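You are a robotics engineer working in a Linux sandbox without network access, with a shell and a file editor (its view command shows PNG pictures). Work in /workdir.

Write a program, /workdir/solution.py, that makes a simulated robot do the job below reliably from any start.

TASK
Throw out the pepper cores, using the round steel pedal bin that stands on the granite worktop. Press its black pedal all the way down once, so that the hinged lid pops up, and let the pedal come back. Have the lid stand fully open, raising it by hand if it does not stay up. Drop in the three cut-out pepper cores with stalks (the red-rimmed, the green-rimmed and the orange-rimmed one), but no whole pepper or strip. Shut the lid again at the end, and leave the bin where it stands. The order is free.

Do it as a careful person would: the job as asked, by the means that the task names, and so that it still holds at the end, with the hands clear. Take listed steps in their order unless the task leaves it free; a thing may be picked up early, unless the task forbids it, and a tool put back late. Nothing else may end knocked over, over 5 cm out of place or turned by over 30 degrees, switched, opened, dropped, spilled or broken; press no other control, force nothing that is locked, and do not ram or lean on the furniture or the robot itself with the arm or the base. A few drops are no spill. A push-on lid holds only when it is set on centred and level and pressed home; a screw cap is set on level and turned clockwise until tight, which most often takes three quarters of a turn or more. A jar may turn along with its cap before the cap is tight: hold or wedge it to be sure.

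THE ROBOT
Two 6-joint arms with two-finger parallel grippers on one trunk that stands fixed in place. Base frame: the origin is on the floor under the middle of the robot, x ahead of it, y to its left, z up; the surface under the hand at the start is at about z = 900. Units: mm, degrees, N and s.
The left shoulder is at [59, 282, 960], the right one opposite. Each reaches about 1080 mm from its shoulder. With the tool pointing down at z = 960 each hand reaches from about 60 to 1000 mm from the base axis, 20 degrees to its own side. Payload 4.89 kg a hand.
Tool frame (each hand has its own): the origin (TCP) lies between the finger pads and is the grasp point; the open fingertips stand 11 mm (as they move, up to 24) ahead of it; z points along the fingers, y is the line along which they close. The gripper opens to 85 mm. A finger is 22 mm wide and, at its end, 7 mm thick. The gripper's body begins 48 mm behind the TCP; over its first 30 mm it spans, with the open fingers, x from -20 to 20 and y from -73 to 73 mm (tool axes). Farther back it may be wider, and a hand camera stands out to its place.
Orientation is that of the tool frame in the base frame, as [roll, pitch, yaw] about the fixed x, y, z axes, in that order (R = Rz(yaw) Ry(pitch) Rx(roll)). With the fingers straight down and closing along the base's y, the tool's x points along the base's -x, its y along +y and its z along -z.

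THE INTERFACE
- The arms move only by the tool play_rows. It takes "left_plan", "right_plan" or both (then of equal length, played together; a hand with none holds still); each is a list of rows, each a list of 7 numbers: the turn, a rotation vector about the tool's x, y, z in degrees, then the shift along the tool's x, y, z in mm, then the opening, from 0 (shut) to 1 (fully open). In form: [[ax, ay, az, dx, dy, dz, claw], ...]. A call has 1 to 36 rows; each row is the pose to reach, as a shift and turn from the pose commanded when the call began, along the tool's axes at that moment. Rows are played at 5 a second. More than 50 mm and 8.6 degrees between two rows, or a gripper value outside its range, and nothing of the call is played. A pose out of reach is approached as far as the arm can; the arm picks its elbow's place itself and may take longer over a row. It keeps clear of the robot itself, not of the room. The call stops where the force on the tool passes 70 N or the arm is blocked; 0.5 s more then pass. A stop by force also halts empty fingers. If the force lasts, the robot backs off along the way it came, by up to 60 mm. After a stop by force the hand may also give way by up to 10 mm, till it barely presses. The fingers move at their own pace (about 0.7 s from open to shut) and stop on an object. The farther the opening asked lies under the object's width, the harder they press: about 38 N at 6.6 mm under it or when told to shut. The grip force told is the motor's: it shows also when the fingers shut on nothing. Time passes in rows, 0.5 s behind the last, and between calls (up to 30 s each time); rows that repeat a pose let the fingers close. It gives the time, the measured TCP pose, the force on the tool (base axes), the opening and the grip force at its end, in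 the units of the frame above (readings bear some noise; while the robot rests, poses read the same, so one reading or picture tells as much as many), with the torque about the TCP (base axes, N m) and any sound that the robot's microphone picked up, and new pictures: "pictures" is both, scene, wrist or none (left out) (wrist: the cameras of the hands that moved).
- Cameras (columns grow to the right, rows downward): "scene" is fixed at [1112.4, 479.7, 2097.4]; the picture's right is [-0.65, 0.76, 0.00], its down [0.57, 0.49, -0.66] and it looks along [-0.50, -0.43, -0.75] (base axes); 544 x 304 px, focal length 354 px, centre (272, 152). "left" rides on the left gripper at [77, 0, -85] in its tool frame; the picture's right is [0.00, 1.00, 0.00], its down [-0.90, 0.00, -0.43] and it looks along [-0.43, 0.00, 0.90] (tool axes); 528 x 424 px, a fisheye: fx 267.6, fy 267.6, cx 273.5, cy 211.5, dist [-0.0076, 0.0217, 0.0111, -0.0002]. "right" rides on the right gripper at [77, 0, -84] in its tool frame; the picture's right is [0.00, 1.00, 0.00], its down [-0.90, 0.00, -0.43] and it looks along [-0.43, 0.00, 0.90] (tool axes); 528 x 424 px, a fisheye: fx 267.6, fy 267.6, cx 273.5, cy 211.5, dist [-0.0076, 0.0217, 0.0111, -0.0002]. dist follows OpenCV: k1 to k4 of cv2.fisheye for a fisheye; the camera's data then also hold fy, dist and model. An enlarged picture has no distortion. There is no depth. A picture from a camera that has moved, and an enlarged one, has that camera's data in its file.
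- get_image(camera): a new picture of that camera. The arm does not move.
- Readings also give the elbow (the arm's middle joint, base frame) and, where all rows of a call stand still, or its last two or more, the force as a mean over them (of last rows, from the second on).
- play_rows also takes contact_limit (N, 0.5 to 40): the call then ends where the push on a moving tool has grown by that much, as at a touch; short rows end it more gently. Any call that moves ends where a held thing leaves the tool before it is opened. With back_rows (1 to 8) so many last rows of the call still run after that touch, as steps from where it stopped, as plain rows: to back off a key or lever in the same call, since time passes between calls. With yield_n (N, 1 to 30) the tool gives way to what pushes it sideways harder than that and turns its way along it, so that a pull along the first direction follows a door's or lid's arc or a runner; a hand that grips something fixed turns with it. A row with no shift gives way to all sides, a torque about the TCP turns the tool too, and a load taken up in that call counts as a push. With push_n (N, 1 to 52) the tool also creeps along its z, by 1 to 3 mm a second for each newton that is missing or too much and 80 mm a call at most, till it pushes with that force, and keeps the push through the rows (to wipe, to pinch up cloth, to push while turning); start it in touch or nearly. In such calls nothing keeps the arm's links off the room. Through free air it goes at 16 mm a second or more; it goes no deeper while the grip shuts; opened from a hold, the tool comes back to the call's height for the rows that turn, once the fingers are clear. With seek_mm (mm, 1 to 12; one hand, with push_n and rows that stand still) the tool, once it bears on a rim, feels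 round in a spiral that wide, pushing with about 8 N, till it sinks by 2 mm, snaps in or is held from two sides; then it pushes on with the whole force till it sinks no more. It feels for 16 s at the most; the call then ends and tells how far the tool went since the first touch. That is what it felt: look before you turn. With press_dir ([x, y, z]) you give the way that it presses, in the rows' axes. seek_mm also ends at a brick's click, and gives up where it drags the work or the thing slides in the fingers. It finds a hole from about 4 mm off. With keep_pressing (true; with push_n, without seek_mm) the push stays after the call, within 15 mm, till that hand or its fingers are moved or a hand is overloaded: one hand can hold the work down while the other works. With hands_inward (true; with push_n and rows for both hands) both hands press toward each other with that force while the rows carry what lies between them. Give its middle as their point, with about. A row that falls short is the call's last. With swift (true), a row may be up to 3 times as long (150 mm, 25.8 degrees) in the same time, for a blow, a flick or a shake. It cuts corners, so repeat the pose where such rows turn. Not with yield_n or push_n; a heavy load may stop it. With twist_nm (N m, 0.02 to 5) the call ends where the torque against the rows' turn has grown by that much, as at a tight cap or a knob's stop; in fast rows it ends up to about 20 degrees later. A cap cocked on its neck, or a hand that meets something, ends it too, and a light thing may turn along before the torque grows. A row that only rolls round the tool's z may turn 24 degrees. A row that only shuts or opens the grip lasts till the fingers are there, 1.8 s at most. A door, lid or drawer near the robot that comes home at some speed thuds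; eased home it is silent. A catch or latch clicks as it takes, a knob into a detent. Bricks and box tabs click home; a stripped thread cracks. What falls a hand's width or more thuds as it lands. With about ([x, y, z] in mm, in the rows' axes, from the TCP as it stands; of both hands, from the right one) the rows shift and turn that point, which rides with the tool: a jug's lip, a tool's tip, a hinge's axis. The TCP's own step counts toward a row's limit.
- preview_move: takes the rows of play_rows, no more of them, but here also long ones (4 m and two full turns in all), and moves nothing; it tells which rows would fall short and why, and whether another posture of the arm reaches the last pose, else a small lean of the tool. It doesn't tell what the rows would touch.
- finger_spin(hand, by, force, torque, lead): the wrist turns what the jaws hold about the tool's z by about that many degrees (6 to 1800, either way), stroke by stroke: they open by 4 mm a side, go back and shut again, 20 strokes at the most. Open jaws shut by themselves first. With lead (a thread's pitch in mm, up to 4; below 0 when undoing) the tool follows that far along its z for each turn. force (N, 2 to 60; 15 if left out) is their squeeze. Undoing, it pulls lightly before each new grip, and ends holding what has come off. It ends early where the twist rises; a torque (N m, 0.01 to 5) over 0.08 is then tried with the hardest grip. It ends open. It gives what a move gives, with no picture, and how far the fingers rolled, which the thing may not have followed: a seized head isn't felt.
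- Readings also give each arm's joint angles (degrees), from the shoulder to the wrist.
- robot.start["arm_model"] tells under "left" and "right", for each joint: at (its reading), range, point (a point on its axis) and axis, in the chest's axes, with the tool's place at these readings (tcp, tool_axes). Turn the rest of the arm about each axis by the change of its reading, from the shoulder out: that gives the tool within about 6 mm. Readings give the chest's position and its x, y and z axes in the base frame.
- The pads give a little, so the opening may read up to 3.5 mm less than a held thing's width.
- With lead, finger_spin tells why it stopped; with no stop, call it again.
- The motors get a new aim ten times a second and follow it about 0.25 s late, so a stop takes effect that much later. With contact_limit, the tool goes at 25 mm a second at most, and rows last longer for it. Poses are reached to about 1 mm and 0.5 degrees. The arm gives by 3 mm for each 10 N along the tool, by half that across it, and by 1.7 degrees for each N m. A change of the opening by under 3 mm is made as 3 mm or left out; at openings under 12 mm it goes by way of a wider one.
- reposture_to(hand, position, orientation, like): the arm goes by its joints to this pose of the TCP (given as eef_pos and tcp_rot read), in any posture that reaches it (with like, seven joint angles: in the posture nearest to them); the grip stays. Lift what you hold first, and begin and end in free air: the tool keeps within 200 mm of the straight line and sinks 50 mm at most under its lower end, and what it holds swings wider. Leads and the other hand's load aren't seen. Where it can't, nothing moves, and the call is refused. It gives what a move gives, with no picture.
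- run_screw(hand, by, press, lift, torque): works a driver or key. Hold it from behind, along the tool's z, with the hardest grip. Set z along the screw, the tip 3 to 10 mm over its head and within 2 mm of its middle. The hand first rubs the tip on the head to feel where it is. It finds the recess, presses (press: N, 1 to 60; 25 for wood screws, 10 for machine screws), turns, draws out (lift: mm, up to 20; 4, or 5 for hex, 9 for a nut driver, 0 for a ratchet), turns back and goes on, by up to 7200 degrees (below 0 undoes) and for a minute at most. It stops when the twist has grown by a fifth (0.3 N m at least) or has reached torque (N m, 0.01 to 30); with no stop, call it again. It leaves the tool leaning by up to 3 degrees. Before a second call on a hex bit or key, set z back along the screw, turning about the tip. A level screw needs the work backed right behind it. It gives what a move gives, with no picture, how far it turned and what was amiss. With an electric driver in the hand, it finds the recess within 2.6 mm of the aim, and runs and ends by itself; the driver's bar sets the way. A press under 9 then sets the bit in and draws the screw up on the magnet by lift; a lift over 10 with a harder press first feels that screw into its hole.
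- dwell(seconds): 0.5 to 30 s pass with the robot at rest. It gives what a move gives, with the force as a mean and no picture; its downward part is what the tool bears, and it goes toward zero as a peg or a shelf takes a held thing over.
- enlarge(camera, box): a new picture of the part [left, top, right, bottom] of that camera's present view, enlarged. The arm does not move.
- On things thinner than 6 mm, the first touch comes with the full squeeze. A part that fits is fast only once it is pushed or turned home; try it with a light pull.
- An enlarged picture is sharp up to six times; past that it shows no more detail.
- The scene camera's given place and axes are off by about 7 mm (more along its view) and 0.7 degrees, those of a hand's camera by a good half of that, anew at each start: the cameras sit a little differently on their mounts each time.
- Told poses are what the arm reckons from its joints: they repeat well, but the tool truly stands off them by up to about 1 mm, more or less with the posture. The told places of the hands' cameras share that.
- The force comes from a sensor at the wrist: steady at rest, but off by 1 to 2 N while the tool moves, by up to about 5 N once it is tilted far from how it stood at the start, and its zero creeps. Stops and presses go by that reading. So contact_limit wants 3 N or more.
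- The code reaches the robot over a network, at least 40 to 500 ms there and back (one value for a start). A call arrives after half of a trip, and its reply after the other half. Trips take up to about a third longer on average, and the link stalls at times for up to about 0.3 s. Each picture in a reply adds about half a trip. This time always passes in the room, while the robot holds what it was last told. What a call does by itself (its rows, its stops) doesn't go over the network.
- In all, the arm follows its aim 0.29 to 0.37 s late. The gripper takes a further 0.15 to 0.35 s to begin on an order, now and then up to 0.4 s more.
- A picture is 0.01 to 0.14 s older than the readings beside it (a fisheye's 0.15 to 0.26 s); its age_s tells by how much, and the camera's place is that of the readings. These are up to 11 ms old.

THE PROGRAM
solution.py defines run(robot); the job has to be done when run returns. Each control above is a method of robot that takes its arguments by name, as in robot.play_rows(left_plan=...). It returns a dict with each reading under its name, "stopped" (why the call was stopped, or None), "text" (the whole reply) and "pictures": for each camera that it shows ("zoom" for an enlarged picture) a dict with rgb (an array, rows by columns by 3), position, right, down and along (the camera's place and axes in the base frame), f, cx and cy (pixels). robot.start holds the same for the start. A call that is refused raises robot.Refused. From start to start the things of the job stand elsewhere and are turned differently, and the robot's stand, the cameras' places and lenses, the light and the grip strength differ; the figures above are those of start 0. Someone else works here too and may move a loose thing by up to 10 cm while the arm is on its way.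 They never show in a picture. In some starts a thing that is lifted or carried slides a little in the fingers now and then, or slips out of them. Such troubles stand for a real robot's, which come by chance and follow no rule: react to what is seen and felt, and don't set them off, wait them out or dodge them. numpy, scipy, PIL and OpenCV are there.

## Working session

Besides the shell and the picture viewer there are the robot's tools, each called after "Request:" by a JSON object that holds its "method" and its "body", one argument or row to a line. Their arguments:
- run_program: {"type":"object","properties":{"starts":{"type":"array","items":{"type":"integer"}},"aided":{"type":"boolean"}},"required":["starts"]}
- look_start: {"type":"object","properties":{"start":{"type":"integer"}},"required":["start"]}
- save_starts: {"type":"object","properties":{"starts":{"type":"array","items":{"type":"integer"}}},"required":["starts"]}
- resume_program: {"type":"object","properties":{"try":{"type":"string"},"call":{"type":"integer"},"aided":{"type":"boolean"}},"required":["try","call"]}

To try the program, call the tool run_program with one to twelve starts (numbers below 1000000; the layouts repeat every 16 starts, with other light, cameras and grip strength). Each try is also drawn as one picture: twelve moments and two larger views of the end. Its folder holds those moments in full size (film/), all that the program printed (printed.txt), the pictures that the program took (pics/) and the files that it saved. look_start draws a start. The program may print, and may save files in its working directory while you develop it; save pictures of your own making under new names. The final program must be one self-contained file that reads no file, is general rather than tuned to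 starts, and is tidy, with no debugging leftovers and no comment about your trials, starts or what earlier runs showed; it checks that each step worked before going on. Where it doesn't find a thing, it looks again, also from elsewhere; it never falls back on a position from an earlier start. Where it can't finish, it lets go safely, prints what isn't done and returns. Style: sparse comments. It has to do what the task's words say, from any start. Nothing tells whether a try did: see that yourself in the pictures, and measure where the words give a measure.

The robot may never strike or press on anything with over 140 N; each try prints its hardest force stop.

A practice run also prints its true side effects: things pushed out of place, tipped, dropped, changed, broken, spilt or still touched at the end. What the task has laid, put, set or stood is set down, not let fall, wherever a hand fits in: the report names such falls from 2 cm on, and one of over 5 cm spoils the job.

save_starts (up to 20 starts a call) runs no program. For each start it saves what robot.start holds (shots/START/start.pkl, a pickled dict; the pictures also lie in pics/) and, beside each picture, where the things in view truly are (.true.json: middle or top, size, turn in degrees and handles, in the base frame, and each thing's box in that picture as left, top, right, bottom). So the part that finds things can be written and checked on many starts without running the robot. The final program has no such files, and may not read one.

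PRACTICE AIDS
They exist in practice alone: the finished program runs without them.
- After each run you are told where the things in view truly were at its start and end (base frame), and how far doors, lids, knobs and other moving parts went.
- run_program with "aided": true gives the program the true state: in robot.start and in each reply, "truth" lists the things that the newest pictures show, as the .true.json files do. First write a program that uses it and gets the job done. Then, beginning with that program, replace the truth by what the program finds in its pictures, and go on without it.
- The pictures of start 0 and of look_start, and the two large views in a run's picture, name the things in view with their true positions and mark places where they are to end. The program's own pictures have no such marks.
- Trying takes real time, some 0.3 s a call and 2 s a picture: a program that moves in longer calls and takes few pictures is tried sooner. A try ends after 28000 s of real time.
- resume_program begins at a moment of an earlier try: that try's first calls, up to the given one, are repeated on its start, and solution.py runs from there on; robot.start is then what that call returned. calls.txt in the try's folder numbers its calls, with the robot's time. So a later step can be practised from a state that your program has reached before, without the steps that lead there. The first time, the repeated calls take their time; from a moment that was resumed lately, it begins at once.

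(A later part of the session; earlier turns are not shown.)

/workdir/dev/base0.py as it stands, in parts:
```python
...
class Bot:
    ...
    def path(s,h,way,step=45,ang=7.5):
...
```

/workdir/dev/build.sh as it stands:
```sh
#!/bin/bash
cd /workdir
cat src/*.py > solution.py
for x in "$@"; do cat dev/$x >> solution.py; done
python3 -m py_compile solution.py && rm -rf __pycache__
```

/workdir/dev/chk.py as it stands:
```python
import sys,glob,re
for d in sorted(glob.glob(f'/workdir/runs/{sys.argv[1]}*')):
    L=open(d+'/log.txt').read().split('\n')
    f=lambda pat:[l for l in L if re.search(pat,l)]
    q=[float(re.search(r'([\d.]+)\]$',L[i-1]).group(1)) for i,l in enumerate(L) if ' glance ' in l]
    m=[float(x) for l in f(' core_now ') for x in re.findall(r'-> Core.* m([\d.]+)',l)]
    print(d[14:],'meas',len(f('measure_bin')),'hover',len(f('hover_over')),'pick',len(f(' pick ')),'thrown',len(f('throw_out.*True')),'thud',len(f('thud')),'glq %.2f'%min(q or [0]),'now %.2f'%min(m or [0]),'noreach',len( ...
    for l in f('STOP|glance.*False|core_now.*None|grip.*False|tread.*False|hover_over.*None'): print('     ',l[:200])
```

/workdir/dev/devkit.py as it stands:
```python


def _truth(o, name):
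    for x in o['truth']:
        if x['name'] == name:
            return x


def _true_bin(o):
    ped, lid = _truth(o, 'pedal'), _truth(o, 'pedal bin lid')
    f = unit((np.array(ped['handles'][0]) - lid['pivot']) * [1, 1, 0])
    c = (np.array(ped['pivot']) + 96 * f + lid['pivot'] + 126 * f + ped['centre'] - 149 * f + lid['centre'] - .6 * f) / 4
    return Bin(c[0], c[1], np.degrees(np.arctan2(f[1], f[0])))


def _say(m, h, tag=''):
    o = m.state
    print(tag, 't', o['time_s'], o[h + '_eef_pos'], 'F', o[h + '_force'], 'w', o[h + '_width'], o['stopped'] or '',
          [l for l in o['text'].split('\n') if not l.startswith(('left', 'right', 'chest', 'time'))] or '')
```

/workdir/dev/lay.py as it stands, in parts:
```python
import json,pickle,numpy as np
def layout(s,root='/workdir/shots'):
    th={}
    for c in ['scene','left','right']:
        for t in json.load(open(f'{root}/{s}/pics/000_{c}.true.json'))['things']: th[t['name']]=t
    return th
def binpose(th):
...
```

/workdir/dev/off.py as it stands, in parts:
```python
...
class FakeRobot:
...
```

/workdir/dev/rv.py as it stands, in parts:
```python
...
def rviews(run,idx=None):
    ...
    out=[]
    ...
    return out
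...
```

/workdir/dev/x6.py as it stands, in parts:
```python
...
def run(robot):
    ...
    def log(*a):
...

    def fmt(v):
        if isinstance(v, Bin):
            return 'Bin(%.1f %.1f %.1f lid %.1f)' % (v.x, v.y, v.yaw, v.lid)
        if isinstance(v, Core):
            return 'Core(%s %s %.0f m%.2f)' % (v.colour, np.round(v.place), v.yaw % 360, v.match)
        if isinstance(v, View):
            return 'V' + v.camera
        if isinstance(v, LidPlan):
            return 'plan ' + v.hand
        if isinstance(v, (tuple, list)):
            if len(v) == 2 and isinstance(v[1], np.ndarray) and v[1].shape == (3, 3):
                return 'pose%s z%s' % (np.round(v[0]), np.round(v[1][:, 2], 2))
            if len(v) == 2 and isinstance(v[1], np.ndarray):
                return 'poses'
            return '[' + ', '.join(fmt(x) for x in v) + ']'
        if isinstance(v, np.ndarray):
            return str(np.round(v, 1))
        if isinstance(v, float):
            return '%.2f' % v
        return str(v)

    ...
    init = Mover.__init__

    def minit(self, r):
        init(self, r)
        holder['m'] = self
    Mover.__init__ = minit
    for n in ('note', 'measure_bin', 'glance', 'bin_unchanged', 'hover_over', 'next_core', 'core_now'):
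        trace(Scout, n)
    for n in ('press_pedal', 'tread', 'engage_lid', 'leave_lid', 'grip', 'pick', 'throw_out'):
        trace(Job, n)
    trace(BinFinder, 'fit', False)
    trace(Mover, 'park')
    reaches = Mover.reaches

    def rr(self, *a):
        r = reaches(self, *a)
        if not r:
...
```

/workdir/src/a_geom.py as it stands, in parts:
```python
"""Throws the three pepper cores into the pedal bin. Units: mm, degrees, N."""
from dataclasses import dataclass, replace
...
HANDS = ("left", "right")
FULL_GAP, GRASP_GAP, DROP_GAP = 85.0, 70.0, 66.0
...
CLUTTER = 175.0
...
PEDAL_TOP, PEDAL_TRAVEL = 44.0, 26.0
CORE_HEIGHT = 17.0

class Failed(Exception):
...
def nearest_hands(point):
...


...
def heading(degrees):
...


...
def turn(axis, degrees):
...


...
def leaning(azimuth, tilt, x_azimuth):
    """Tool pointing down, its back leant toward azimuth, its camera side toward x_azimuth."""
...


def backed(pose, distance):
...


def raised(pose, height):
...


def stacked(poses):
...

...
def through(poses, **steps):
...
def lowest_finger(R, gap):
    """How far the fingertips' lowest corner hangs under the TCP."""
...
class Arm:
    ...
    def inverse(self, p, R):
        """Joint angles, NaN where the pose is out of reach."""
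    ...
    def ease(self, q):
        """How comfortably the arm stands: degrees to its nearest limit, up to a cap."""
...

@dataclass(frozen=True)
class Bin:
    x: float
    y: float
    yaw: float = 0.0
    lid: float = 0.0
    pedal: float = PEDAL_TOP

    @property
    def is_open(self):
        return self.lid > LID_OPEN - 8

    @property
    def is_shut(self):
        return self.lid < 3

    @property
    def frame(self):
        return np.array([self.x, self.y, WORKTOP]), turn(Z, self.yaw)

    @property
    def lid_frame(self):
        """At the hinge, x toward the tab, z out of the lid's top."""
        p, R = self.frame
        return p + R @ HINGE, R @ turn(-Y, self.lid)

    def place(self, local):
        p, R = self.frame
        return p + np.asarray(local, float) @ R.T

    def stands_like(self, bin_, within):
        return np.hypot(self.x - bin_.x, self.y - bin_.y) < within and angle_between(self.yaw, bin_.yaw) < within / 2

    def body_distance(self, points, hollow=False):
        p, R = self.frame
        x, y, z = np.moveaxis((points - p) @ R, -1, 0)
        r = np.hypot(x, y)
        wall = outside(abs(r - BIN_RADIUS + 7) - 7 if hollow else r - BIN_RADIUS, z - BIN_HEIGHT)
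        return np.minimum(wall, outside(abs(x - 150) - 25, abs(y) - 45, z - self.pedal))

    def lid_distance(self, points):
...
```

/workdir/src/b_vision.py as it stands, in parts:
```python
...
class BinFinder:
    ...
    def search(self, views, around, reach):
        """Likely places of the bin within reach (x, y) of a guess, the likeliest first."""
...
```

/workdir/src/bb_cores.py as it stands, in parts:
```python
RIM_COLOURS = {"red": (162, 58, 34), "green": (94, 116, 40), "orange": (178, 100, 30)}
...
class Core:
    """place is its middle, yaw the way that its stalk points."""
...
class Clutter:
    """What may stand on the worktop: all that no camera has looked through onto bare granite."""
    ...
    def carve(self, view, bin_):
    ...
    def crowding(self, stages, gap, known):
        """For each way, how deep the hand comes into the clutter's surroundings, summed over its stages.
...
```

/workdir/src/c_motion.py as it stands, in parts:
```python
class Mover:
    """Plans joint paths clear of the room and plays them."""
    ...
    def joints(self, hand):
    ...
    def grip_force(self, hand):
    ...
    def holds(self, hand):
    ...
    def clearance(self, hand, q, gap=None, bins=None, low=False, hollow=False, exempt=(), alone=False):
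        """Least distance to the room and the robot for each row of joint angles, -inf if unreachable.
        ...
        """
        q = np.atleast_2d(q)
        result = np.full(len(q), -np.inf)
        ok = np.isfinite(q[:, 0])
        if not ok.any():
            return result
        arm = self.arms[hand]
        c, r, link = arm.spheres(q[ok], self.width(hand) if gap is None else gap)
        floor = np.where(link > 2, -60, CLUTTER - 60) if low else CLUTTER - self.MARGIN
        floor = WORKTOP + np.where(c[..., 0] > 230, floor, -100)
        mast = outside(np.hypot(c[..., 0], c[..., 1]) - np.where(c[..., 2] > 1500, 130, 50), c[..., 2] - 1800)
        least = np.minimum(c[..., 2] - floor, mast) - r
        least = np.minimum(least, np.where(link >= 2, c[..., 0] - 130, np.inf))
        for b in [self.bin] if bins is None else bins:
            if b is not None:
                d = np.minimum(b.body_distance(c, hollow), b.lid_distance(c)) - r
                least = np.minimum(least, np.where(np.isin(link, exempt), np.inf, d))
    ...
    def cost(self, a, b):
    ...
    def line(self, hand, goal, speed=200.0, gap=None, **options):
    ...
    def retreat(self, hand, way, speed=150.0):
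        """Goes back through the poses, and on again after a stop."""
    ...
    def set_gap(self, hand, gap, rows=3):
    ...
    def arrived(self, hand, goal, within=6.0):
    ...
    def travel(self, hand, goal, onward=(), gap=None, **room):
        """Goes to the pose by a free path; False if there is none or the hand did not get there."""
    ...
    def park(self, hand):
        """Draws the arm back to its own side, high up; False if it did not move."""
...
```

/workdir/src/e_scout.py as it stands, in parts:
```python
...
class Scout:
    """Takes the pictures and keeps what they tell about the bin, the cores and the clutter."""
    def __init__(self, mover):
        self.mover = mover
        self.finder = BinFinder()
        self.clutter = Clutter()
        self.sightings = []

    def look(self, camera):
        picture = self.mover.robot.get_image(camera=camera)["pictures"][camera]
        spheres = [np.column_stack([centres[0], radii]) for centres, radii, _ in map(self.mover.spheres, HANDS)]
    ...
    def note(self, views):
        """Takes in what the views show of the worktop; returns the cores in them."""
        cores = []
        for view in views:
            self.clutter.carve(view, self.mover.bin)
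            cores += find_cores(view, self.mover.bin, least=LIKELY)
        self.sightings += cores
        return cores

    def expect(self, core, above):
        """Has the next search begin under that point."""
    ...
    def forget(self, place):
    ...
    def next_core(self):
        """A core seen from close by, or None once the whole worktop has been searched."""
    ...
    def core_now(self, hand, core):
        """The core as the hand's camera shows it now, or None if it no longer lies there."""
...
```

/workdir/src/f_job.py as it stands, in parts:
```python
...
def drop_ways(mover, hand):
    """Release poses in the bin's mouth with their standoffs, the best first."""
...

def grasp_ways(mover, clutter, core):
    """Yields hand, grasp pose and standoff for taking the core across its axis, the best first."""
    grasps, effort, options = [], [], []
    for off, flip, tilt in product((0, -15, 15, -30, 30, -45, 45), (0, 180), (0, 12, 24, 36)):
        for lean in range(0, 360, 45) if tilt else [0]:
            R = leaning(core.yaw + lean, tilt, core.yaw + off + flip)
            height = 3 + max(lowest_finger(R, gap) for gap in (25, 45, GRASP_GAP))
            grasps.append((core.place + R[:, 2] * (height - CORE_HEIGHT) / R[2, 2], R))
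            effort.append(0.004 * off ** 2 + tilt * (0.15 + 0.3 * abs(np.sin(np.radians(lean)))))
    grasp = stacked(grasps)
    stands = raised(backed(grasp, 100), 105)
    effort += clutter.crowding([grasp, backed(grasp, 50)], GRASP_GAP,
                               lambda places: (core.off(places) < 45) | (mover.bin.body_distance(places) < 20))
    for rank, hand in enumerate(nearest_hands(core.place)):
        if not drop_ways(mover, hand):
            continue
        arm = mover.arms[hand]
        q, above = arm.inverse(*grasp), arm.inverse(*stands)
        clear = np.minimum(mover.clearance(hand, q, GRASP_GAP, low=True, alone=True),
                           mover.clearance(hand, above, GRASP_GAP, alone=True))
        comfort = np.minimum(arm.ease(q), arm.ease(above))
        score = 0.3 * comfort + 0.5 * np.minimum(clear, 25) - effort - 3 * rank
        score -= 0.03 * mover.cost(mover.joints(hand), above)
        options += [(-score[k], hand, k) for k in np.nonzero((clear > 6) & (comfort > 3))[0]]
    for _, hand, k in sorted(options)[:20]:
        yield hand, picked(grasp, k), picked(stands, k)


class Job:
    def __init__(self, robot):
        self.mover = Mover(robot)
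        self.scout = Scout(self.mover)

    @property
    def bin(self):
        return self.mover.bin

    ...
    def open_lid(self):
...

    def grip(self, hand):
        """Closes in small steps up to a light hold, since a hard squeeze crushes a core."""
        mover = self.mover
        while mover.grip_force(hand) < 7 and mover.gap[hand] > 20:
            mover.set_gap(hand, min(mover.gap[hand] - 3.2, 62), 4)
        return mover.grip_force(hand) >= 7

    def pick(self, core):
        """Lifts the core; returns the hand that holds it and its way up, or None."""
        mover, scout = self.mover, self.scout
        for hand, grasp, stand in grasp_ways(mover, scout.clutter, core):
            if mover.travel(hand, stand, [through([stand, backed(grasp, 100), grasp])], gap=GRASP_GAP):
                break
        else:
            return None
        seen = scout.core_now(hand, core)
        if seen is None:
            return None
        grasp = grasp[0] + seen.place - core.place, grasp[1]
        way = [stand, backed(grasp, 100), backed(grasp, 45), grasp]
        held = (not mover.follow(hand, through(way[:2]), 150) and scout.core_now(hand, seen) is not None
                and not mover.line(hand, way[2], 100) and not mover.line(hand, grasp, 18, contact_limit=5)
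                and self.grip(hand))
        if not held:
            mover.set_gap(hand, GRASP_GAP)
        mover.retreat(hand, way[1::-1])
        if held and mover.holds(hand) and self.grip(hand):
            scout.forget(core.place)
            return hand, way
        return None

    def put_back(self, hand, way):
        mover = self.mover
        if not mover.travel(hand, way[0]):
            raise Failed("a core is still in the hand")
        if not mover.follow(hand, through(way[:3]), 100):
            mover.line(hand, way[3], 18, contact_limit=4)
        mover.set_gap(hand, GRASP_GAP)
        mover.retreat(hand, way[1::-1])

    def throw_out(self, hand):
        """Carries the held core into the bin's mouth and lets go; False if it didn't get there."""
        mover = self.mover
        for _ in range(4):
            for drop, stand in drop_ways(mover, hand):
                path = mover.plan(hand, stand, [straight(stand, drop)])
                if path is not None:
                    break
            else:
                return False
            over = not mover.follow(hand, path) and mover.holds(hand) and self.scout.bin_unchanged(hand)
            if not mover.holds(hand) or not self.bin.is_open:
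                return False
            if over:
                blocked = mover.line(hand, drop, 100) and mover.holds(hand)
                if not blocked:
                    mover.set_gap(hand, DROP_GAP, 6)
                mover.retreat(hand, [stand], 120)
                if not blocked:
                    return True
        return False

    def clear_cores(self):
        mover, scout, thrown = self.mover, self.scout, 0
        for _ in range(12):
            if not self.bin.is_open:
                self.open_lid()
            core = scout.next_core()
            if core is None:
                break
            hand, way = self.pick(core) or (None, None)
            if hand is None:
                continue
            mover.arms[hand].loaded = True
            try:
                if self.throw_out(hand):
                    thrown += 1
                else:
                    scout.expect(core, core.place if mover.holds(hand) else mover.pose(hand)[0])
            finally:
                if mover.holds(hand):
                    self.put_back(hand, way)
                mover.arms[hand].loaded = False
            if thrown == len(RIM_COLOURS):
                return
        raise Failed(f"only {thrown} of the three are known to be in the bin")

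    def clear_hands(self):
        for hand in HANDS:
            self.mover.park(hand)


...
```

View /tmp/m.png

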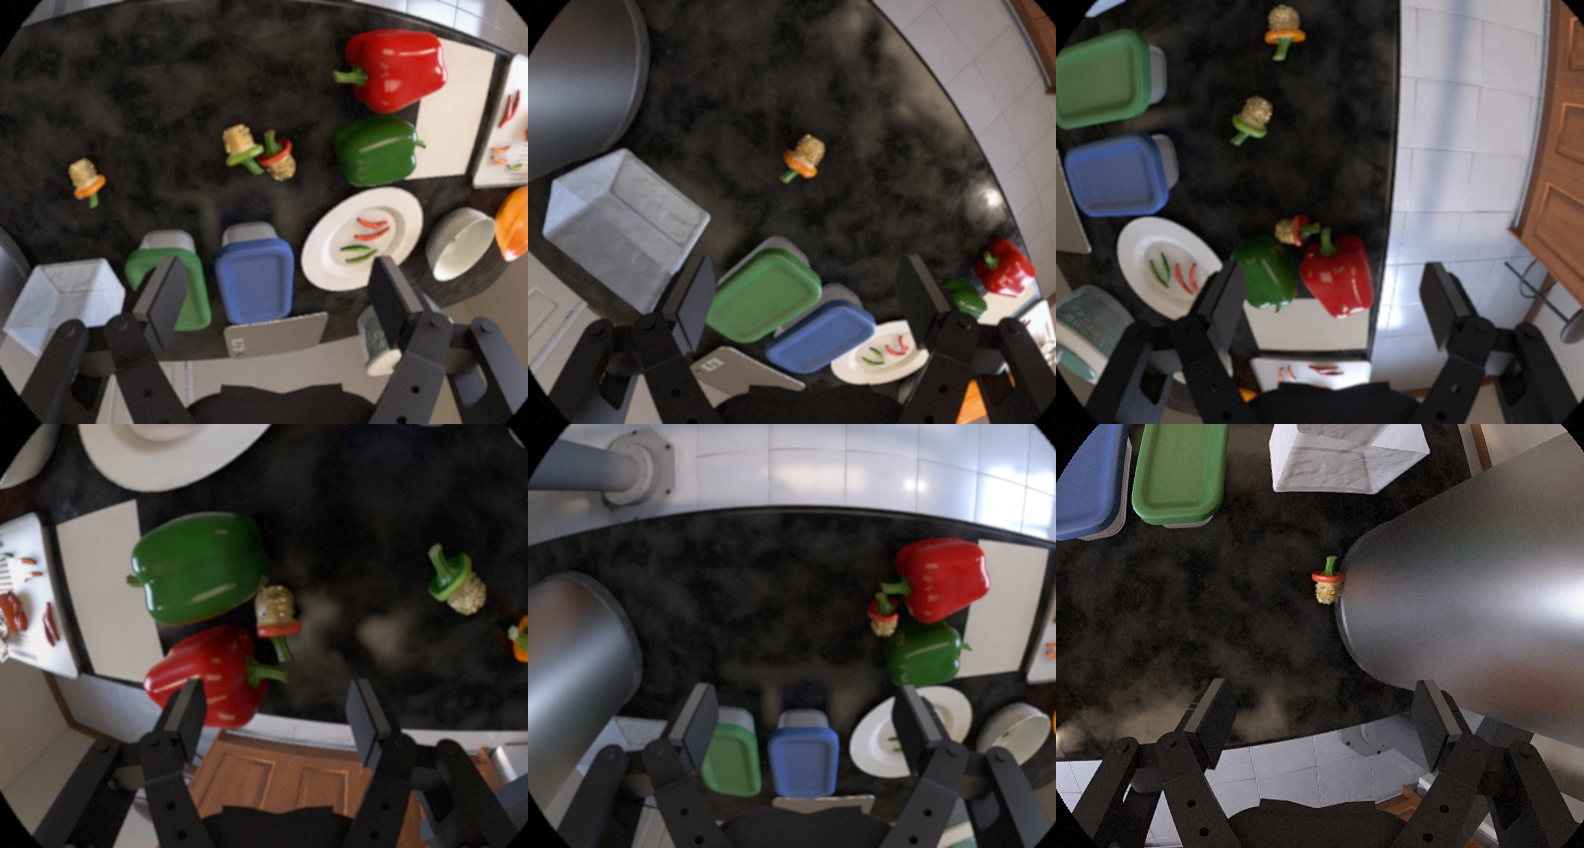

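```bash
cd /workdir && python3 - <<'E'
p='src/f_job.py'; s=open(p).read()
old=s[s.index('def grasp_ways'):s.index('class Job')]
new='''@dataclass
class Grasp:
    hand: str
    pose: tuple
    gap: float

    @property
    def way(self):
        """Standoff above the clutter, pose before the core, grasp pose."""
        before = backed(self.pose, 100)
        return [raised(before, 105), before, self.pose]


def grasp_ways(mover, clutter, core, missed):
    """Ways to take the core, the best first: across it or else along it, and unlike the tool axes that missed."""
    def known(places):
        along, across, _ = np.moveaxis((places - core.place) @ turn(Z, core.yaw), -1, 0)
        return (abs(along) < 38) & (abs(across) < 28) | (mover.bin.body_distance(places) < 12)

    hands = [hand for hand in nearest_hands(core.place) if drop_ways(mover, hand)]
    options = []
    for offs, gap in (((0, -15, 15, -30, 30, -45, 45), GRASP_GAP), ((-75, 75, 90), 82.0)):
        poses, effort = [], []
        for off, flip, tilt in product(offs, (0, 180), (0, 12, 24, 36, 50)):
            for lean in range(0, 360, 45) if tilt else [0]:
                R = leaning(core.yaw + lean, tilt, core.yaw + off + flip)
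                height = 3 + max(lowest_finger(R, width) for width in (25, 45, gap))
                poses.append((core.place + R[:, 2] * (height - CORE_HEIGHT) / R[2, 2], R))
                alike = sum(abs(R[:, 1] @ Q[:, 1]) > 0.9 and R[:, 2] @ Q[:, 2] > 0.9 for Q in missed)
                effort.append(0.004 * off ** 2 + tilt * (0.15 + 0.3 * abs(np.sin(np.radians(lean)))) + 12 * alike)
        stand, _, pose = Grasp("", stacked(poses), gap).way
        effort += clutter.crowding([pose, backed(pose, 50)], gap, known)
        for rank, hand in enumerate(hands):
            arm = mover.arms[hand]
            q, above = arm.inverse(*pose), arm.inverse(*stand)
            clear = np.minimum(mover.clearance(hand, q, gap, low=True, alone=True),
                               mover.clearance(hand, above, gap, alone=True))
            comfort = np.minimum(arm.ease(q), arm.ease(above))
            score = 0.3 * comfort + 0.5 * np.minimum(clear, 25) - effort - 3 * rank
            score -= 0.03 * mover.cost(mover.joints(hand), above)
            options += [(score[k], Grasp(hand, poses[k], gap)) for k in np.nonzero((clear > 6) & (comfort > 3))[0]]
    return [grasp for _, grasp in sorted(options, key=lambda option: -option[0])[:40]]


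'''
s=s.replace(old,new)
old=s[s.index('    def grip(self'):s.index('    def throw_out')]
new='''    def grip(self, hand):
        """Closes in small steps up to a light hold, since a hard squeeze crushes a core."""
        mover = self.mover
        while mover.grip_force(hand) < 7 and mover.gap[hand] > 20:
            mover.set_gap(hand, mover.gap[hand] - 3.2, 4)
        return mover.grip_force(hand) >= 7

    def lower(self, grasp):
        """Feels its way down to the grasp pose; False if something stops the hand well above it."""
        mover, hand = self.mover, grasp.hand
        if mover.line(hand, grasp.pose, 20, contact_limit=5):
            if not mover.arrived(hand, grasp.pose, 12):
                return False
            mover.line(hand, backed(mover.aim[hand], 2), 20)
        return True

    def pick(self, core):
        """Lifts the core; returns the grasp in which it is held, or None."""
        mover, scout = self.mover, self.scout
        missed = [R for place, R in self.misses if core.off(place) < 30]
        for grasp in grasp_ways(mover, scout.clutter, core, missed) if len(missed) < 5 else []:
            hand = grasp.hand
            if mover.travel(hand, grasp.way[0], [through(grasp.way)], gap=grasp.gap):
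                break
        else:
            scout.given_up.append(core.place)
            return None
        seen = scout.core_now(hand, core)
        if seen:
            grasp.pose = grasp.pose[0] + seen.place - core.place, grasp.pose[1]
            ready = not mover.line(hand, grasp.way[1], 150) and scout.core_now(hand, seen) and self.lower(grasp)
            if ready:
                mover.set_gap(hand, grasp.gap - 8, 4)
            if not (ready and self.grip(hand)):
                mover.set_gap(hand, grasp.gap)
            mover.retreat(hand, grasp.way[1::-1])
            if mover.holds(hand) and self.grip(hand):
                scout.forget(core.place)
                return grasp
        self.misses.append((core.place, grasp.pose[1]))
        return None

    def put_back(self, grasp):
        mover, hand = self.mover, grasp.hand
        if not mover.travel(hand, grasp.way[0]):
            raise Failed("a core is still in the hand")
        if not mover.line(hand, grasp.way[1], 100):
            self.lower(grasp)
        mover.set_gap(hand, grasp.gap)
        mover.retreat(hand, grasp.way[1::-1])

'''
s=s.replace(old,new)
old=s[s.index('    def clear_cores'):s.index('    def clear_hands')]
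new='''    def clear_cores(self):
        mover, scout, thrown = self.mover, self.scout, 0
        for _ in range(15):
            if thrown + len(scout.given_up) == CORES:
                break
            if not self.bin.is_open:
                self.open_lid()
            core = scout.next_core()
            if core is None:
                break
            grasp = self.pick(core)
            if grasp is None:
                continue
            hand = grasp.hand
            mover.arms[hand].loaded = True
            try:
                if self.throw_out(hand):
                    thrown += 1
                else:
                    scout.expect(core, core.place if mover.holds(hand) else mover.pose(hand)[0])
            finally:
                if mover.holds(hand):
                    self.put_back(grasp)
                mover.arms[hand].loaded = False
        if thrown < CORES:
            raise Failed(f"only {thrown} of the {CORES} are known to be in the bin")

'''
s=s.replace(old,new)
s=s.replace('''        self.scout = Scout(self.mover)
''','''        self.scout = Scout(self.mover)
        self.misses = []
''')
open(p,'w').write(s)
p='src/a_geom.py'; s=open(p).read()
s=s.replace("CORE_HEIGHT = 17.0","CORES, CORE_HEIGHT = 3, 17.0"); open(p,'w').write(s)
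p='src/e_scout.py'; s=open(p).read()
s=s.replace('''        self.sightings = []

''','''        self.sightings = []
        self.given_up = []

''',1)
s=s.replace('''        self.sightings += cores
''','''        cores = [core for core in cores if all(core.off(place) > 25 for place in self.given_up)]
        self.sightings += cores
''')
open(p,'w').write(s)
p='src/c_motion.py'; s=open(p).read()
s=s.replace("floor = np.where(link > 2, -60, CLUTTER - 60) if low","floor = np.select([link == 4, link == 3], [-60, -5], CLUTTER - 60) if low")
open(p,'w').write(s)
p='dev/x6.py'; s=open(p).read()
s=s.replace('''        if isinstance(v, View):''','''        if isinstance(v, Grasp):
            return 'Grasp(%s %s y%s gap %d)' % (v.hand, fmt(v.pose), np.round(v.pose[1][:, 1], 2), v.gap)
        if isinstance(v, View):''')
s=s.replace("'grip', 'pick'","'grip', 'lower', 'pick'")
open(p,'w').write(s)
E
cat > /tmp/g.py <<'E'
exec(open('/workdir/dev/rv.py').read())
import re
for run in sys.argv[1:]:
    L=open(f'/workdir/runs/{run}/log.txt').read().split('\n'); V=rviews(run)
    rb=FakeRobot(int(run.split('start')[1])%16); m=Mover(rb); C=Clutter(); done=0
    for h in HANDS: m.park(h)
    last=0; out=[]
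    for l in L:
        if ' look ' in l: last=int(l.split()[2])
        if ' note ' in l:
            n=l.split('->')[0].count('V')
            for v in V[last-n:last]: C.carve(v,V[last].bin)
        g=re.search(r'next_core \[\] -> Core\((\w+) \[(.*?)\] (\d+)',l)
        if g:
            core=Core(np.array(g.group(2).split(),float),float(g.group(3)),g.group(1),1.); m.bin=V[last-1].bin
            t=time.time(); W=grasp_ways(m,C,core,[])
            if not W: out.append('NONE'); continue
            R=W[0].pose[1]; out.append('%s %s off%2.0f tilt%2.0f n%d'%(core.colour[0],W[0].hand[0],np.degrees(np.arcsin(abs(R[:,1]@heading(np.array(core.yaw))))),np.degrees(np.arccos(-R[2,2].clip(-1))),len(W)))
            if len(out)>5: break
    print(run,' | '.join(out),round(time.time()-t,1))
E
python3 /tmp/g.py 019_start34 $(cd runs; ls -d 020* 021_start4*)
```

```text
Traceback (most recent call last):
  File "/tmp/g.py", line 6, in <module>
    for h in HANDS: m.park(h)
                    ~~~~~~^^^
  File "<string>", line 911, in park
  File "<string>", line 868, in follow
  File "<string>", line 844, in play
  File "<string>", line 20, in play_rows
NameError: name '_true_bin' is not defined
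```

```bash
cd /workdir && grep -c "class Grasp" src/f_job.py && sed -i "1a exec(open('/workdir/dev/devkit.py').read())" dev/rv.py && python3 /tmp/g.py 019_start34 $(cd runs; ls -d 020* 021_start4*)
```

```text
1
019_start34 o r off 2 tilt24 n40 | g r off15 tilt12 n40 | r r off 0 tilt 0 n40 0.5
020_start32 o r off15 tilt12 n40 | r r off 1 tilt12 n40 | g r off27 tilt24 n40 0.5
020_start33 r l off 0 tilt 0 n40 | r l off 0 tilt 0 n40 | r l off 0 tilt 0 n40 | r l off 0 tilt 0 n40 | g l off 0 tilt12 n40 | g l off15 tilt 0 n40 0.5
020_start35 o r off 1 tilt12 n40 | r r off 0 tilt 0 n40 | g r off30 tilt12 n40 0.5
020_start36 r l off 0 tilt12 n40 | o l off15 tilt12 n40 | g l off 0 tilt12 n40 0.5
020_start37 r l off 0 tilt 0 n40 | g l off 0 tilt12 n40 | o l off 0 tilt 0 n40 0.5
020_start38 r l off 0 tilt 0 n40 | g l off 0 tilt 0 n40 | o l off 0 tilt 0 n40 0.6
020_start39 o l off 1 tilt12 n40 | g l off 0 tilt 0 n40 | r l off 0 tilt 0 n40 0.5
020_start40 r r off14 tilt24 n38 | g r off 0 tilt 0 n40 | o r off 2 tilt24 n37 0.5
021_start41 g l off 0 tilt 0 n40 | r l off 0 tilt12 n40 | o l off 0 tilt 0 n40 2.6
021_start42 r l off 1 tilt12 n40 | o l off 1 tilt12 n40 | r l off45 tilt24 n19 | g l off 0 tilt12 n36 | NONE | NONE | NONE | NONE | NONE | NONE | NONE | NONE 0.5
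021_start43 r l off 0 tilt 0 n40 | r l off15 tilt24 n40 | o l off 1 tilt12 n40 | g l off 0 tilt12 n40 | r l off 0 tilt24 n40 2.8
```

```bash
cd /workdir && nproc && cat > /tmp/h.py <<'E'
exec(open('/workdir/dev/rv.py').read())
from multiprocessing import Pool
class NoC:
    def crowding(s,st,g,k): return np.zeros(len(st[0][0]))
def one(k):
    rng=np.random.default_rng(k); rb=FakeRobot(k); m=Mover(rb); b=replace(_true_bin(rb.start),lid=94.); m.bin=b
    for h in HANDS: m.park(h)
    bad=[]; n=0
    for name in RIM_COLOURS:
        t=rb.th.get(name+' pepper core')
        if not t: continue
        for j in range(10):
            p=np.array(t['centre'][:2]+[917.])+heading(np.array(rng.uniform(0,360)))*rng.uniform(50,100)
            if b.body_distance(p)<28: continue
            n+=1
            if not grasp_ways(m,NoC(),Core(p,rng.uniform(0,360),'',1),[]): bad.append((p[:2].round().tolist(),round(float(b.body_distance(p)))))
    ring=''
    for a in range(0,360,30):
        p=b.place([0,0,17])+heading(np.array(float(a)))*145
        ring+='-' if b.body_distance(p)<15 else '+' if grasp_ways(m,NoC(),Core(p,a+90.,'',1),[]) else 'o'
    return k,n,bad,ring
with Pool(4) as P:
    for r in P.map(one,range(16)): print(*r)
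E
OMP_NUM_THREADS=1 python3 /tmp/h.py
```

```text
2
0 30 [] ooo+--++++oo
1 30 [] ooo++o-o++oo
2 27 [] ooo++o-o++oo
3 30 [([989.0, -365.0], 206)] ooo--+++++oo
4 30 [] ooo+++++--oo
5 29 [] oooo-o++++oo
6 30 [] oo++o-o+++oo
7 30 [] ooo+o-o+++oo
8 30 [([939.0, 24.0], 139), ([992.0, -50.0], 229)] ooo+++o-o+oo
9 30 [] oo++++o-o++o
10 30 [([897.0, -5.0], 87), ([936.0, 19.0], 133)] ooo++++--++o
11 30 [] oo+++++o-o+o
12 30 [] oo+++--o+++o
13 29 [] oooo-o++++oo
14 30 [] ooo-o+oooooo
15 30 [] ooo+++--++oo
```

```bash
cd /workdir && cat > /tmp/h.py <<'E'
exec(open('/workdir/dev/rv.py').read())
for k,p in ((8,(939,24)),(10,(897,-5)),(10,(936,19)),(10,(833,-36)),(3,(989,-365))):
    rb=FakeRobot(k); m=Mover(rb); b=replace(_true_bin(rb.start),lid=94.); m.bin=b
    P=np.array([*p,917.]); 
    Rs=np.array([leaning(l,t,s) for t in (0,12,24,36,50,62) for l in range(0,360,15) for s in range(0,360,15)])
    T=np.array([(l,t,s) for t in (0,12,24,36,50,62) for l in range(0,360,15) for s in range(0,360,15)])
    pose=(P+Z*8+0*Rs[:,:,2],Rs); st=Grasp('',pose,70).way[0]
    for h,a in m.arms.items():
        q,u=a.inverse(*pose),a.inverse(*st)
        c1=m.clearance(h,q,70,low=True,alone=True); c2=m.clearance(h,u,70,alone=True); e=np.minimum(a.ease(q),a.ease(u))
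        ok=(c1>6)&(c2>6)&(e>3)
        print(k,p,h,'ik',np.isfinite(q[:,0]).sum(),'c1',(c1>6).sum(),'c2',(c2>6).sum(),'all',ok.sum(),'drop',len(drop_ways(m,h)),'tilts',sorted(set(T[ok,1].tolist())),'leans',sorted(set(T[ok,0].tolist())),'spins',len(set(T[ok,2]%180)))
E
OMP_NUM_THREADS=1 python3 /tmp/h.py
```

```text
8 (939, 24) left ik 729 c1 0 c2 1 all 0 drop 20 tilts [] leans [] spins 0
8 (939, 24) right ik 638 c1 0 c2 175 all 0 drop 9 tilts [] leans [] spins 0
10 (897, -5) left ik 1001 c1 0 c2 126 all 0 drop 20 tilts [] leans [] spins 0
10 (897, -5) right ik 1023 c1 0 c2 0 all 0 drop 20 tilts [] leans [] spins 0
10 (936, 19) left ik 728 c1 0 c2 120 all 0 drop 20 tilts [] leans [] spins 0
10 (936, 19) right ik 684 c1 0 c2 0 all 0 drop 20 tilts [] leans [] spins 0
10 (833, -36) left ik 1237 c1 0 c2 59 all 0 drop 20 tilts [] leans [] spins 0
10 (833, -36) right ik 2072 c1 0 c2 0 all 0 drop 20 tilts [] leans [] spins 0
3 (989, -365) left ik 0 c1 0 c2 0 all 0 drop 17 tilts [] leans [] spins 0
3 (989, -365) right ik 1083 c1 0 c2 220 all 0 drop 20 tilts [] leans [] spins 0
```

```bash
cd /workdir && dev/build.sh x6.py && echo ok
```

```text
ok
```

Request:
{"method": "run_program", "body": {
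  "starts": [1001,2010,3003,40012,50013,600014,70015,80001]
}}

```text
start 1001: the program ran to its end; ended at 321 s after 143 calls; force stops 0; side effects: none; picture: runs/022_start1001/film.png
truly, at the start (base frame, mm): pedal middle [466.0, -262.0, 939.0], turned to -0.0 degrees (shut 0.0, open 6.0); pedal bin lid middle [602.0, -200.0, 1263.0], turned to -0.0 degrees (shut 0.0, open 94.0); red pepper core middle [900.0, 280.0, 917.0], turned 165.0 degrees; green pepper core middle [695.0, 273.0, 918.0], turned -63.0 degrees; orange pepper core middle [748.0, 109.0, 917.0], turned -34.0 degrees; pedal bin middle [602.0, -199.0, 1072.0], turned -65.0 degrees
truly, at the end (base frame, mm): pedal middle [466.0, -261.0, 939.0], turned to -0.0 degrees (shut 0.0, open 6.0); pedal bin lid middle [601.0, -200.0, 1263.0], turned to -0.0 degrees (shut 0.0, open 94.0)
truly, parts that move: pedal turns from 0 (shut) to 6 (open) degrees: -0 at the start, -0 to 6.5 on the way, -0 at the end; pedal bin lid turns from 0 (shut) to 94 (open) degrees: -0 at the start, -0 to 94 on the way, -0 at the end; top island drawer slides from 0 (shut) to 475 (open) mm: 0 at the start, 0 to 0 on the way, 0 at the end; second island drawer slides from 0 (shut) to 475 (open) mm: 0 at the start, 0 to 0 on the way, 0 at the end

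start 2010: the program ran to its end; ended at 286 s after 170 calls; force stops 0; side effects: none; picture: runs/022_start2010/film.png
truly, at the start (base frame, mm): pedal middle [614.0, -221.0, 939.0], turned to -0.0 degrees (shut 0.0, open 6.0); pedal bin lid middle [711.0, -109.0, 1263.0], turned to -0.0 degrees (shut 0.0, open 94.0); red pepper core middle [856.0, 206.0, 917.0], turned -129.0 degrees; green pepper core middle [886.0, 94.0, 918.0], turned 139.0 degrees; orange pepper core middle [920.0, 267.0, 917.0], turned -53.0 degrees; pedal bin middle [712.0, -108.0, 1072.0], turned -41.0 degrees
truly, at the end (base frame, mm): pedal middle [610.0, -219.0, 939.0], turned to -0.0 degrees (shut 0.0, open 6.0); pedal bin lid middle [710.0, -108.0, 1263.0], turned to -0.0 degrees (shut 0.0, open 94.0)
truly, parts that move: pedal turns from 0 (shut) to 6 (open) degrees: -0 at the start, -0 to 6.5 on the way, -0 at the end; pedal bin lid turns from 0 (shut) to 94 (open) degrees: -0 at the start, -0 to 94 on the way, -0 at the end

start 3003: the program ran to its end; ended at 284 s after 147 calls; force stops 0; side effects: none; picture: runs/022_start3003/film.png
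truly, at the start (base frame, mm): pedal middle [545.0, -137.0, 939.0], turned to -0.0 degrees (shut 0.0, open 6.0); pedal bin lid middle [613.0, -5.0, 1263.0], turned to -0.0 degrees (shut 0.0, open 94.0); red pepper core middle [814.0, 338.0, 917.0], turned 35.0 degrees; green pepper core middle [842.0, 236.0, 918.0], turned 13.0 degrees; orange pepper core middle [744.0, 197.0, 917.0], turned 46.0 degrees; pedal bin middle [614.0, -4.0, 1072.0], turned -27.0 degrees; freezer bag middle [803.0, -95.0, 957.0]; paper towel sheet middle [487.0, -291.0, 788.0], its own corners [[368.0, -250.0, 802.0], [528.0, -409.0, 802.0], [584.0, -354.0, 736.0], [424.0, -194.0, 736.0]], 62% lying open
truly, at the end (base frame, mm): pedal middle [544.0, -137.0, 939.0], turned to -0.0 degrees (shut 0.0, open 6.0); pedal bin lid middle [613.0, -5.0, 1263.0], turned to -0.0 degrees (shut 0.0, open 94.0)
truly, parts that move: pedal turns from 0 (shut) to 6 (open) degrees: -0 at the start, -0 to 6.5 on the way, -0 at the end; pedal bin lid turns from 0 (shut) to 94 (open) degrees: -0 at the start, -0 to 94 on the way, -0 at the end

start 40012: the program ran to its end; ended at 290 s after 144 calls; force stops 0; side effects: none; picture: runs/022_start40012/film.png
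truly, at the start (base frame, mm): pedal middle [457.0, -168.0, 939.0], turned to -0.0 degrees (shut 0.0, open 6.0); pedal bin lid middle [605.0, -186.0, 1263.0], turned to -0.0 degrees (shut 0.0, open 94.0); red pepper core middle [704.0, 32.0, 917.0], turned 73.0 degrees; green pepper core middle [565.0, 88.0, 918.0], turned -122.0 degrees; orange pepper core middle [611.0, 237.0, 917.0], turned -94.0 degrees; red bell pepper middle [580.0, 398.0, 936.0], turned -70.0 degrees; pedal bin middle [606.0, -186.0, 1072.0], turned -97.0 degrees; green bell pepper middle [675.0, 414.0, 934.0], turned 105.0 degrees; lid middle [865.0, 255.0, 959.0], turned 2.0 degrees; flat paper towel middle [630.0, 555.0, 900.0], its own corners [[521.0, 619.0, 900.0], [529.0, 480.0, 900.0], [739.0, 491.0, 900.0], [731.0, 630.0, 900.0]], 100% lying open
truly, at the end (base frame, mm): pedal middle [457.0, -167.0, 939.0], turned to -0.0 degrees (shut 0.0, open 6.0); pedal bin lid middle [605.0, -186.0, 1263.0], turned to -0.0 degrees (shut 0.0, open 94.0)
truly, parts that move: pedal turns from 0 (shut) to 6 (open) degrees: -0 at the start, -0 to 6.5 on the way, -0 at the end; pedal bin lid turns from 0 (shut) to 94 (open) degrees: -0 at the start, -0 to 94 on the way, -0 at the end; second island drawer slides from 0 (shut) to 475 (open) mm: 0 at the start, 0 to 0 on the way, 0 at the end

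start 50013: the program ran to its end; ended at 302 s after 157 calls; force stops 0; side effects: none; picture: runs/022_start50013/film.png
truly, at the start (base frame, mm): pedal middle [640.0, -7.0, 939.0], turned to -0.0 degrees (shut 0.0, open 6.0); pedal bin lid middle [721.0, -131.0, 1263.0], turned to -0.0 degrees (shut 0.0, open 94.0); red pepper core middle [761.0, 97.0, 917.0], turned 67.0 degrees; green pepper core middle [547.0, 135.0, 918.0], turned -150.0 degrees; orange pepper core middle [631.0, 222.0, 917.0], turned 134.0 degrees; pedal bin middle [722.0, -132.0, 1072.0], turned -147.0 degrees; red bell pepper middle [580.0, 498.0, 936.0], turned -70.0 degrees; green bell pepper middle [675.0, 514.0, 934.0], turned 105.0 degrees; lid middle [865.0, 235.0, 959.0], turned -2.0 degrees; lid middle [865.0, 355.0, 959.0], turned 2.0 degrees
truly, at the end (base frame, mm): pedal middle [638.0, -7.0, 939.0], turned to -0.0 degrees (shut 0.0, open 6.0); pedal bin lid middle [721.0, -131.0, 1263.0], turned to -0.0 degrees (shut 0.0, open 94.0); red pepper core middle [744.0, -52.0, 941.0], turned -135.0 degrees; bin top [721.0, -132.0, 924.0], turned -146.0 degrees; green pepper core middle [717.0, -131.0, 940.0], turned -164.0 degrees
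truly, parts that move: pedal turns from 0 (shut) to 6 (open) degrees: -0 at the start, -0 to 6.5 on the way, -0 at the end; pedal bin lid turns from 0 (shut) to 94 (open) degrees: -0 at the start, -0 to 94 on the way, -0 at the end; right island cupboard door turns from 0 (shut) to 108 (open) degrees: 0 at the start, 0 to 0 on the way, 0 at the end

start 600014: the program ran to its end; ended at 286 s after 151 calls; force stops 0; side effects: none; picture: runs/022_start600014/film.png
truly, at the start (base frame, mm): pedal middle [562.0, -243.0, 939.0], turned to -0.0 degrees (shut 0.0, open 6.0); pedal bin lid middle [555.0, -392.0, 1263.0], turned to -0.0 degrees (shut 0.0, open 94.0); red pepper core middle [466.0, 23.0, 917.0], turned -111.0 degrees; green pepper core middle [593.0, -64.0, 918.0], turned -162.0 degrees; orange pepper core middle [498.0, -97.0, 917.0], turned -30.0 degrees; red bell pepper middle [480.0, 198.0, 936.0], turned -70.0 degrees; green bell pepper middle [575.0, 214.0, 934.0], turned 105.0 degrees; pedal bin middle [555.0, -393.0, 1072.0], turned 177.0 degrees; flat paper towel middle [530.0, 355.0, 900.0], its own corners [[421.0, 419.0, 900.0], [429.0, 280.0, 900.0], [639.0, 291.0, 900.0], [631.0, 430.0, 900.0]], 100% lying open; red pepper strip middle [505.0, 468.0, 918.0], turned -2.0 degrees; red pepper strip middle [492.0, 487.0, 918.0], turned -12.0 degrees; red pepper strip middle [710.0, 244.0, 912.0], turned -102.0 degrees; orange pepper strip middle [573.0, 495.0, 918.0], turned -82.0 degrees; red pepper strip middle [735.0, 252.0, 911.0], turned -81.0 degrees; orange pepper strip middle [595.0, 505.0, 919.0], turned -94.0 degrees; dinner plate middle [750.0, 240.0, 910.0], turned -90.0 degrees
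truly, at the end (base frame, mm): pedal middle [561.0, -243.0, 939.0], turned to -0.0 degrees (shut 0.0, open 6.0); pedal bin lid middle [555.0, -392.0, 1263.0], turned to -0.0 degrees (shut 0.0, open 94.0); green pepper core middle [576.0, -305.0, 943.0], turned 140.0 degrees; orange pepper core middle [592.0, -342.0, 941.0], turned 32.0 degrees
truly, parts that move: pedal turns from 0 (shut) to 6 (open) degrees: -0 at the start, -0 to 6.5 on the way, -0 at the end; pedal bin lid turns from 0 (shut) to 94 (open) degrees: -0 at the start, -0 to 94 on the way, -0 at the end; top island drawer slides from 0 (shut) to 475 (open) mm: 0 at the start, 0 to 0 on the way, 0 at the end

start 70015: the program ran to its end; ended at 294 s after 142 calls; force stops 0; side effects: none; picture: runs/022_start70015/film.png
truly, at the start (base frame, mm): pedal middle [570.0, 252.0, 939.0], turned to -0.0 degrees (shut 0.0, open 6.0); pedal bin lid middle [717.0, 278.0, 1263.0], turned to -0.0 degrees (shut 0.0, open 94.0); red pepper core middle [774.0, -67.0, 917.0], turned 29.0 degrees; green pepper core middle [880.0, -275.0, 918.0], turned 1.0 degrees; orange pepper core middle [866.0, -137.0, 917.0], turned -167.0 degrees; lid middle [635.0, -255.0, 959.0], turned -178.0 degrees; pedal bin middle [718.0, 278.0, 1072.0], turned -80.0 degrees; lid middle [635.0, -135.0, 959.0], turned 178.0 degrees; food box middle [635.0, -255.0, 930.0], turned -178.0 degrees; kitchen scale middle [380.0, -300.0, 909.0], turned -180.0 degrees; food box middle [635.0, -135.0, 930.0], turned 178.0 degrees; freezer bag middle [615.0, 50.0, 957.0]; kitchen scale tare button middle [325.0, -214.0, 919.0], slid to -0.0 (shut 0.0, open 2.0); green pepper strip middle [614.0, -446.0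, 911.0], turned 104.0 degrees; green pepper strip middle [639.0, -428.0, 911.0], turned -98.0 degrees; spinner crank middle [380.0, -593.0, 1051.0], turned to 0.0 degrees (shut 0.0, open 360.0)
truly, at the end (base frame, mm): pedal middle [570.0, 253.0, 939.0], turned to -0.0 degrees (shut 0.0, open 6.0); pedal bin lid middle [717.0, 278.0, 1263.0], turned to -0.0 degrees (shut 0.0, open 94.0); spinner crank middle [380.0, -593.0, 1051.0], turned to 0.0 degrees (shut 0.0, open 360.0)
truly, parts that move: pedal turns from 0 (shut) to 6 (open) degrees: -0 at the start, -0 to 6.5 on the way, -0 at the end; pedal bin lid turns from 0 (shut) to 94 (open) degrees: -0 at the start, -0 to 94 on the way, -0 at the end; kitchen scale tare button slides from 0 (shut) to 2 (open) mm: -0 at the start, -0 to -0 on the way, -0 at the end; spinner crank turns from 0 (shut) to 360 (open) degrees: 0 at the start, 0 to 0 on the way, 0 at the end

start 80001: the program ran to its end; ended at 251 s after 145 calls; force stops 0; side effects: none; picture: runs/022_start80001/film.png
truly, at the start (base frame, mm): pedal middle [598.0, -260.0, 939.0], turned to -0.0 degrees (shut 0.0, open 6.0); pedal bin lid middle [747.0, -266.0, 1263.0], turned to -0.0 degrees (shut 0.0, open 94.0); red pepper core middle [604.0, 59.0, 917.0], turned -168.0 degrees; green pepper core middle [485.0, 261.0, 918.0], turned -179.0 degrees; orange pepper core middle [605.0, 269.0, 917.0], turned -13.0 degrees; red bell pepper middle [480.0, 398.0, 936.0], turned -70.0 degrees; green bell pepper middle [575.0, 414.0, 934.0], turned 105.0 degrees; pedal bin middle [748.0, -266.0, 1072.0], turned -92.0 degrees; lid middle [765.0, 255.0, 959.0], turned 2.0 degrees; lid middle [765.0, 135.0, 959.0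], turned -2.0 degrees; food box middle [765.0, 255.0, 930.0], turned 2.0 degrees; red pepper strip middle [710.0, 444.0, 912.0], turned -102.0 degrees; food box middle [765.0, 135.0, 930.0], turned -2.0 degrees; red pepper strip middle [735.0, 452.0, 911.0], turned -81.0 degrees; flat paper towel middle [530.0, 555.0, 900.0], its own corners [[421.0, 619.0, 900.0], [429.0, 480.0, 900.0], [639.0, 491.0, 900.0], [631.0, 630.0, 900.0]], 100% lying open; green pepper strip middle [761.0, 428.0, 911.0], turned 82.0 degrees
truly, at the end (base frame, mm): pedal middle [598.0, -261.0, 939.0], turned to -0.0 degrees (shut 0.0, open 6.0); pedal bin lid middle [747.0, -266.0, 1263.0], turned to -0.0 degrees (shut 0.0, open 94.0); red pepper core middle [755.0, -280.0, 941.0], turned 123.0 degrees
truly, parts that move: pedal turns from 0 (shut) to 6 (open) degrees: -0 at the start, -0 to 6.5 on the way, -0 at the end; pedal bin lid turns from 0 (shut) to 94 (open) degrees: -0 at the start, -0 to 94 on the way, -0 at the end
```

```bash
cd /workdir && python3 dev/chk.py 022 | grep -v "row 4 .*held thing"
```

```text
022_start1001 meas 1 hover 3 pick 3 thrown 3 thud 3 glq 0.60 now 0.89 noreach 0 321.2 cpu 20 
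022_start2010 meas 1 hover 3 pick 3 thrown 3 thud 3 glq 0.63 now 0.82 noreach 22 285.7 cpu 25 
022_start3003 meas 1 hover 3 pick 3 thrown 3 thud 3 glq 0.67 now 0.83 noreach 2 284.5 cpu 23 
022_start40012 meas 1 hover 3 pick 3 thrown 3 thud 3 glq 0.68 now 0.84 noreach 3 290.0 cpu 18 
022_start50013 meas 1 hover 3 pick 3 thrown 3 thud 3 glq 0.64 now 0.86 noreach 5 301.7 cpu 19 
022_start600014 meas 1 hover 3 pick 3 thrown 3 thud 3 glq 0.67 now 0.87 noreach 0 285.7 cpu 18 
022_start70015 meas 1 hover 3 pick 3 thrown 3 thud 3 glq 0.65 now 0.81 noreach 0 294.0 cpu 19 
022_start80001 meas 1 hover 3 pick 3 thrown 3 thud 3 glq 0.63 now 0.89 noreach 0 250.9 cpu 20 
```

```bash
cd /workdir && grep -v -E " look | fit " runs/022_start2010/log.txt | cut -c1-110 | uniq -c | grep -B2 -A2 "no reach" | head -50; cat > dev/moved.py <<'E'
import sys,glob,re,numpy as np
sys.path[:0]=['/workdir/dev']
from lay import *
for d in sorted(sum((glob.glob(f'/workdir/runs/{a}*') for a in sys.argv[1:]),[])):
    th=layout(int(d.split('start')[1])%16); out=[]
    for g in re.finditer(r' pick \[Core\((\w+) \[(.*?)\]',open(d+'/log.txt').read()):
        t=th.get(g.group(1)+' pepper core'); p=np.array(g.group(2).split(),float)
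        out.append(round(np.linalg.norm(p[:2]-t['centre'][:2])) if t else -1)
    print(d[18:],out[:5],end='; ')
E
python3 dev/moved.py 019 020 022
```

```text
      1 253.9 throw_out [left] -> True
      1 253.9 park [right] -> False
      1 253.9 !! no reach left
      1 253.9 park [right] -> False
      1 253.9 !! no reach left
      1 253.9 park [right] -> False
      1 253.9 !! no reach left
      1 253.9 park [right] -> False
      1 253.9 !! no reach left
      1 253.9 park [right] -> False
      1 253.9 !! no reach left
      1 253.9 park [right] -> False
      1 253.9 !! no reach left
      1 253.9 park [right] -> False
      1 253.9 !! no reach left
      1 253.9 park [right] -> False
      1 253.9 !! no reach left
      1 253.9 park [right] -> False
      1 253.9 !! no reach left
      1 253.9 park [right] -> False
      1 253.9 !! no reach left
      1 253.9 park [right] -> False
      1 253.9 !! no reach left
      1 253.9 park [right] -> False
      1 253.9 !! no reach left
      1 253.9 park [right] -> False
      1 253.9 !! no reach left
      1 253.9 park [right] -> False
      1 253.9 !! no reach left
      1 253.9 park [right] -> False
      1 253.9 !! no reach left
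      1 253.9 park [right] -> False
      1 253.9 !! no reach left
      1 253.9 park [right] -> False
      1 253.9 !! no reach left
      1 253.9 park [right] -> False
      1 253.9 !! no reach left
      1 253.9 park [right] -> False
      1 253.9 !! no reach left
      1 253.9 park [right] -> False
      1 253.9 !! no reach left
      1 253.9 park [right] -> False
      1 253.9 !! no reach left
      1 253.9 park [right] -> False
      1 253.9 !! no reach left
      1 253.9 park [right] -> False
      1 262.0 glance [left] -> True
start34 [1, 3, 4]; start32 [4, 5, 5]; start33 [4, 7, 9, 13, 6]; start35 [2, 1, 1]; start36 [2, 4, 4]; start37 [3, 3, 3]; start38 [3, 3, 4]; start39 [1, 2, 1]; start40 [1, 1, 2]; start1001 [5, 6, 5]; start2010 [3, 6, 6]; start3003 [1, 0, 2]; start40012 [0, 1, 2]; start50013 [2, 1, 4]; start600014 [2, 4, 4]; start70015 [2, 4, 2]; start80001 [1, 1, 1]; 
```

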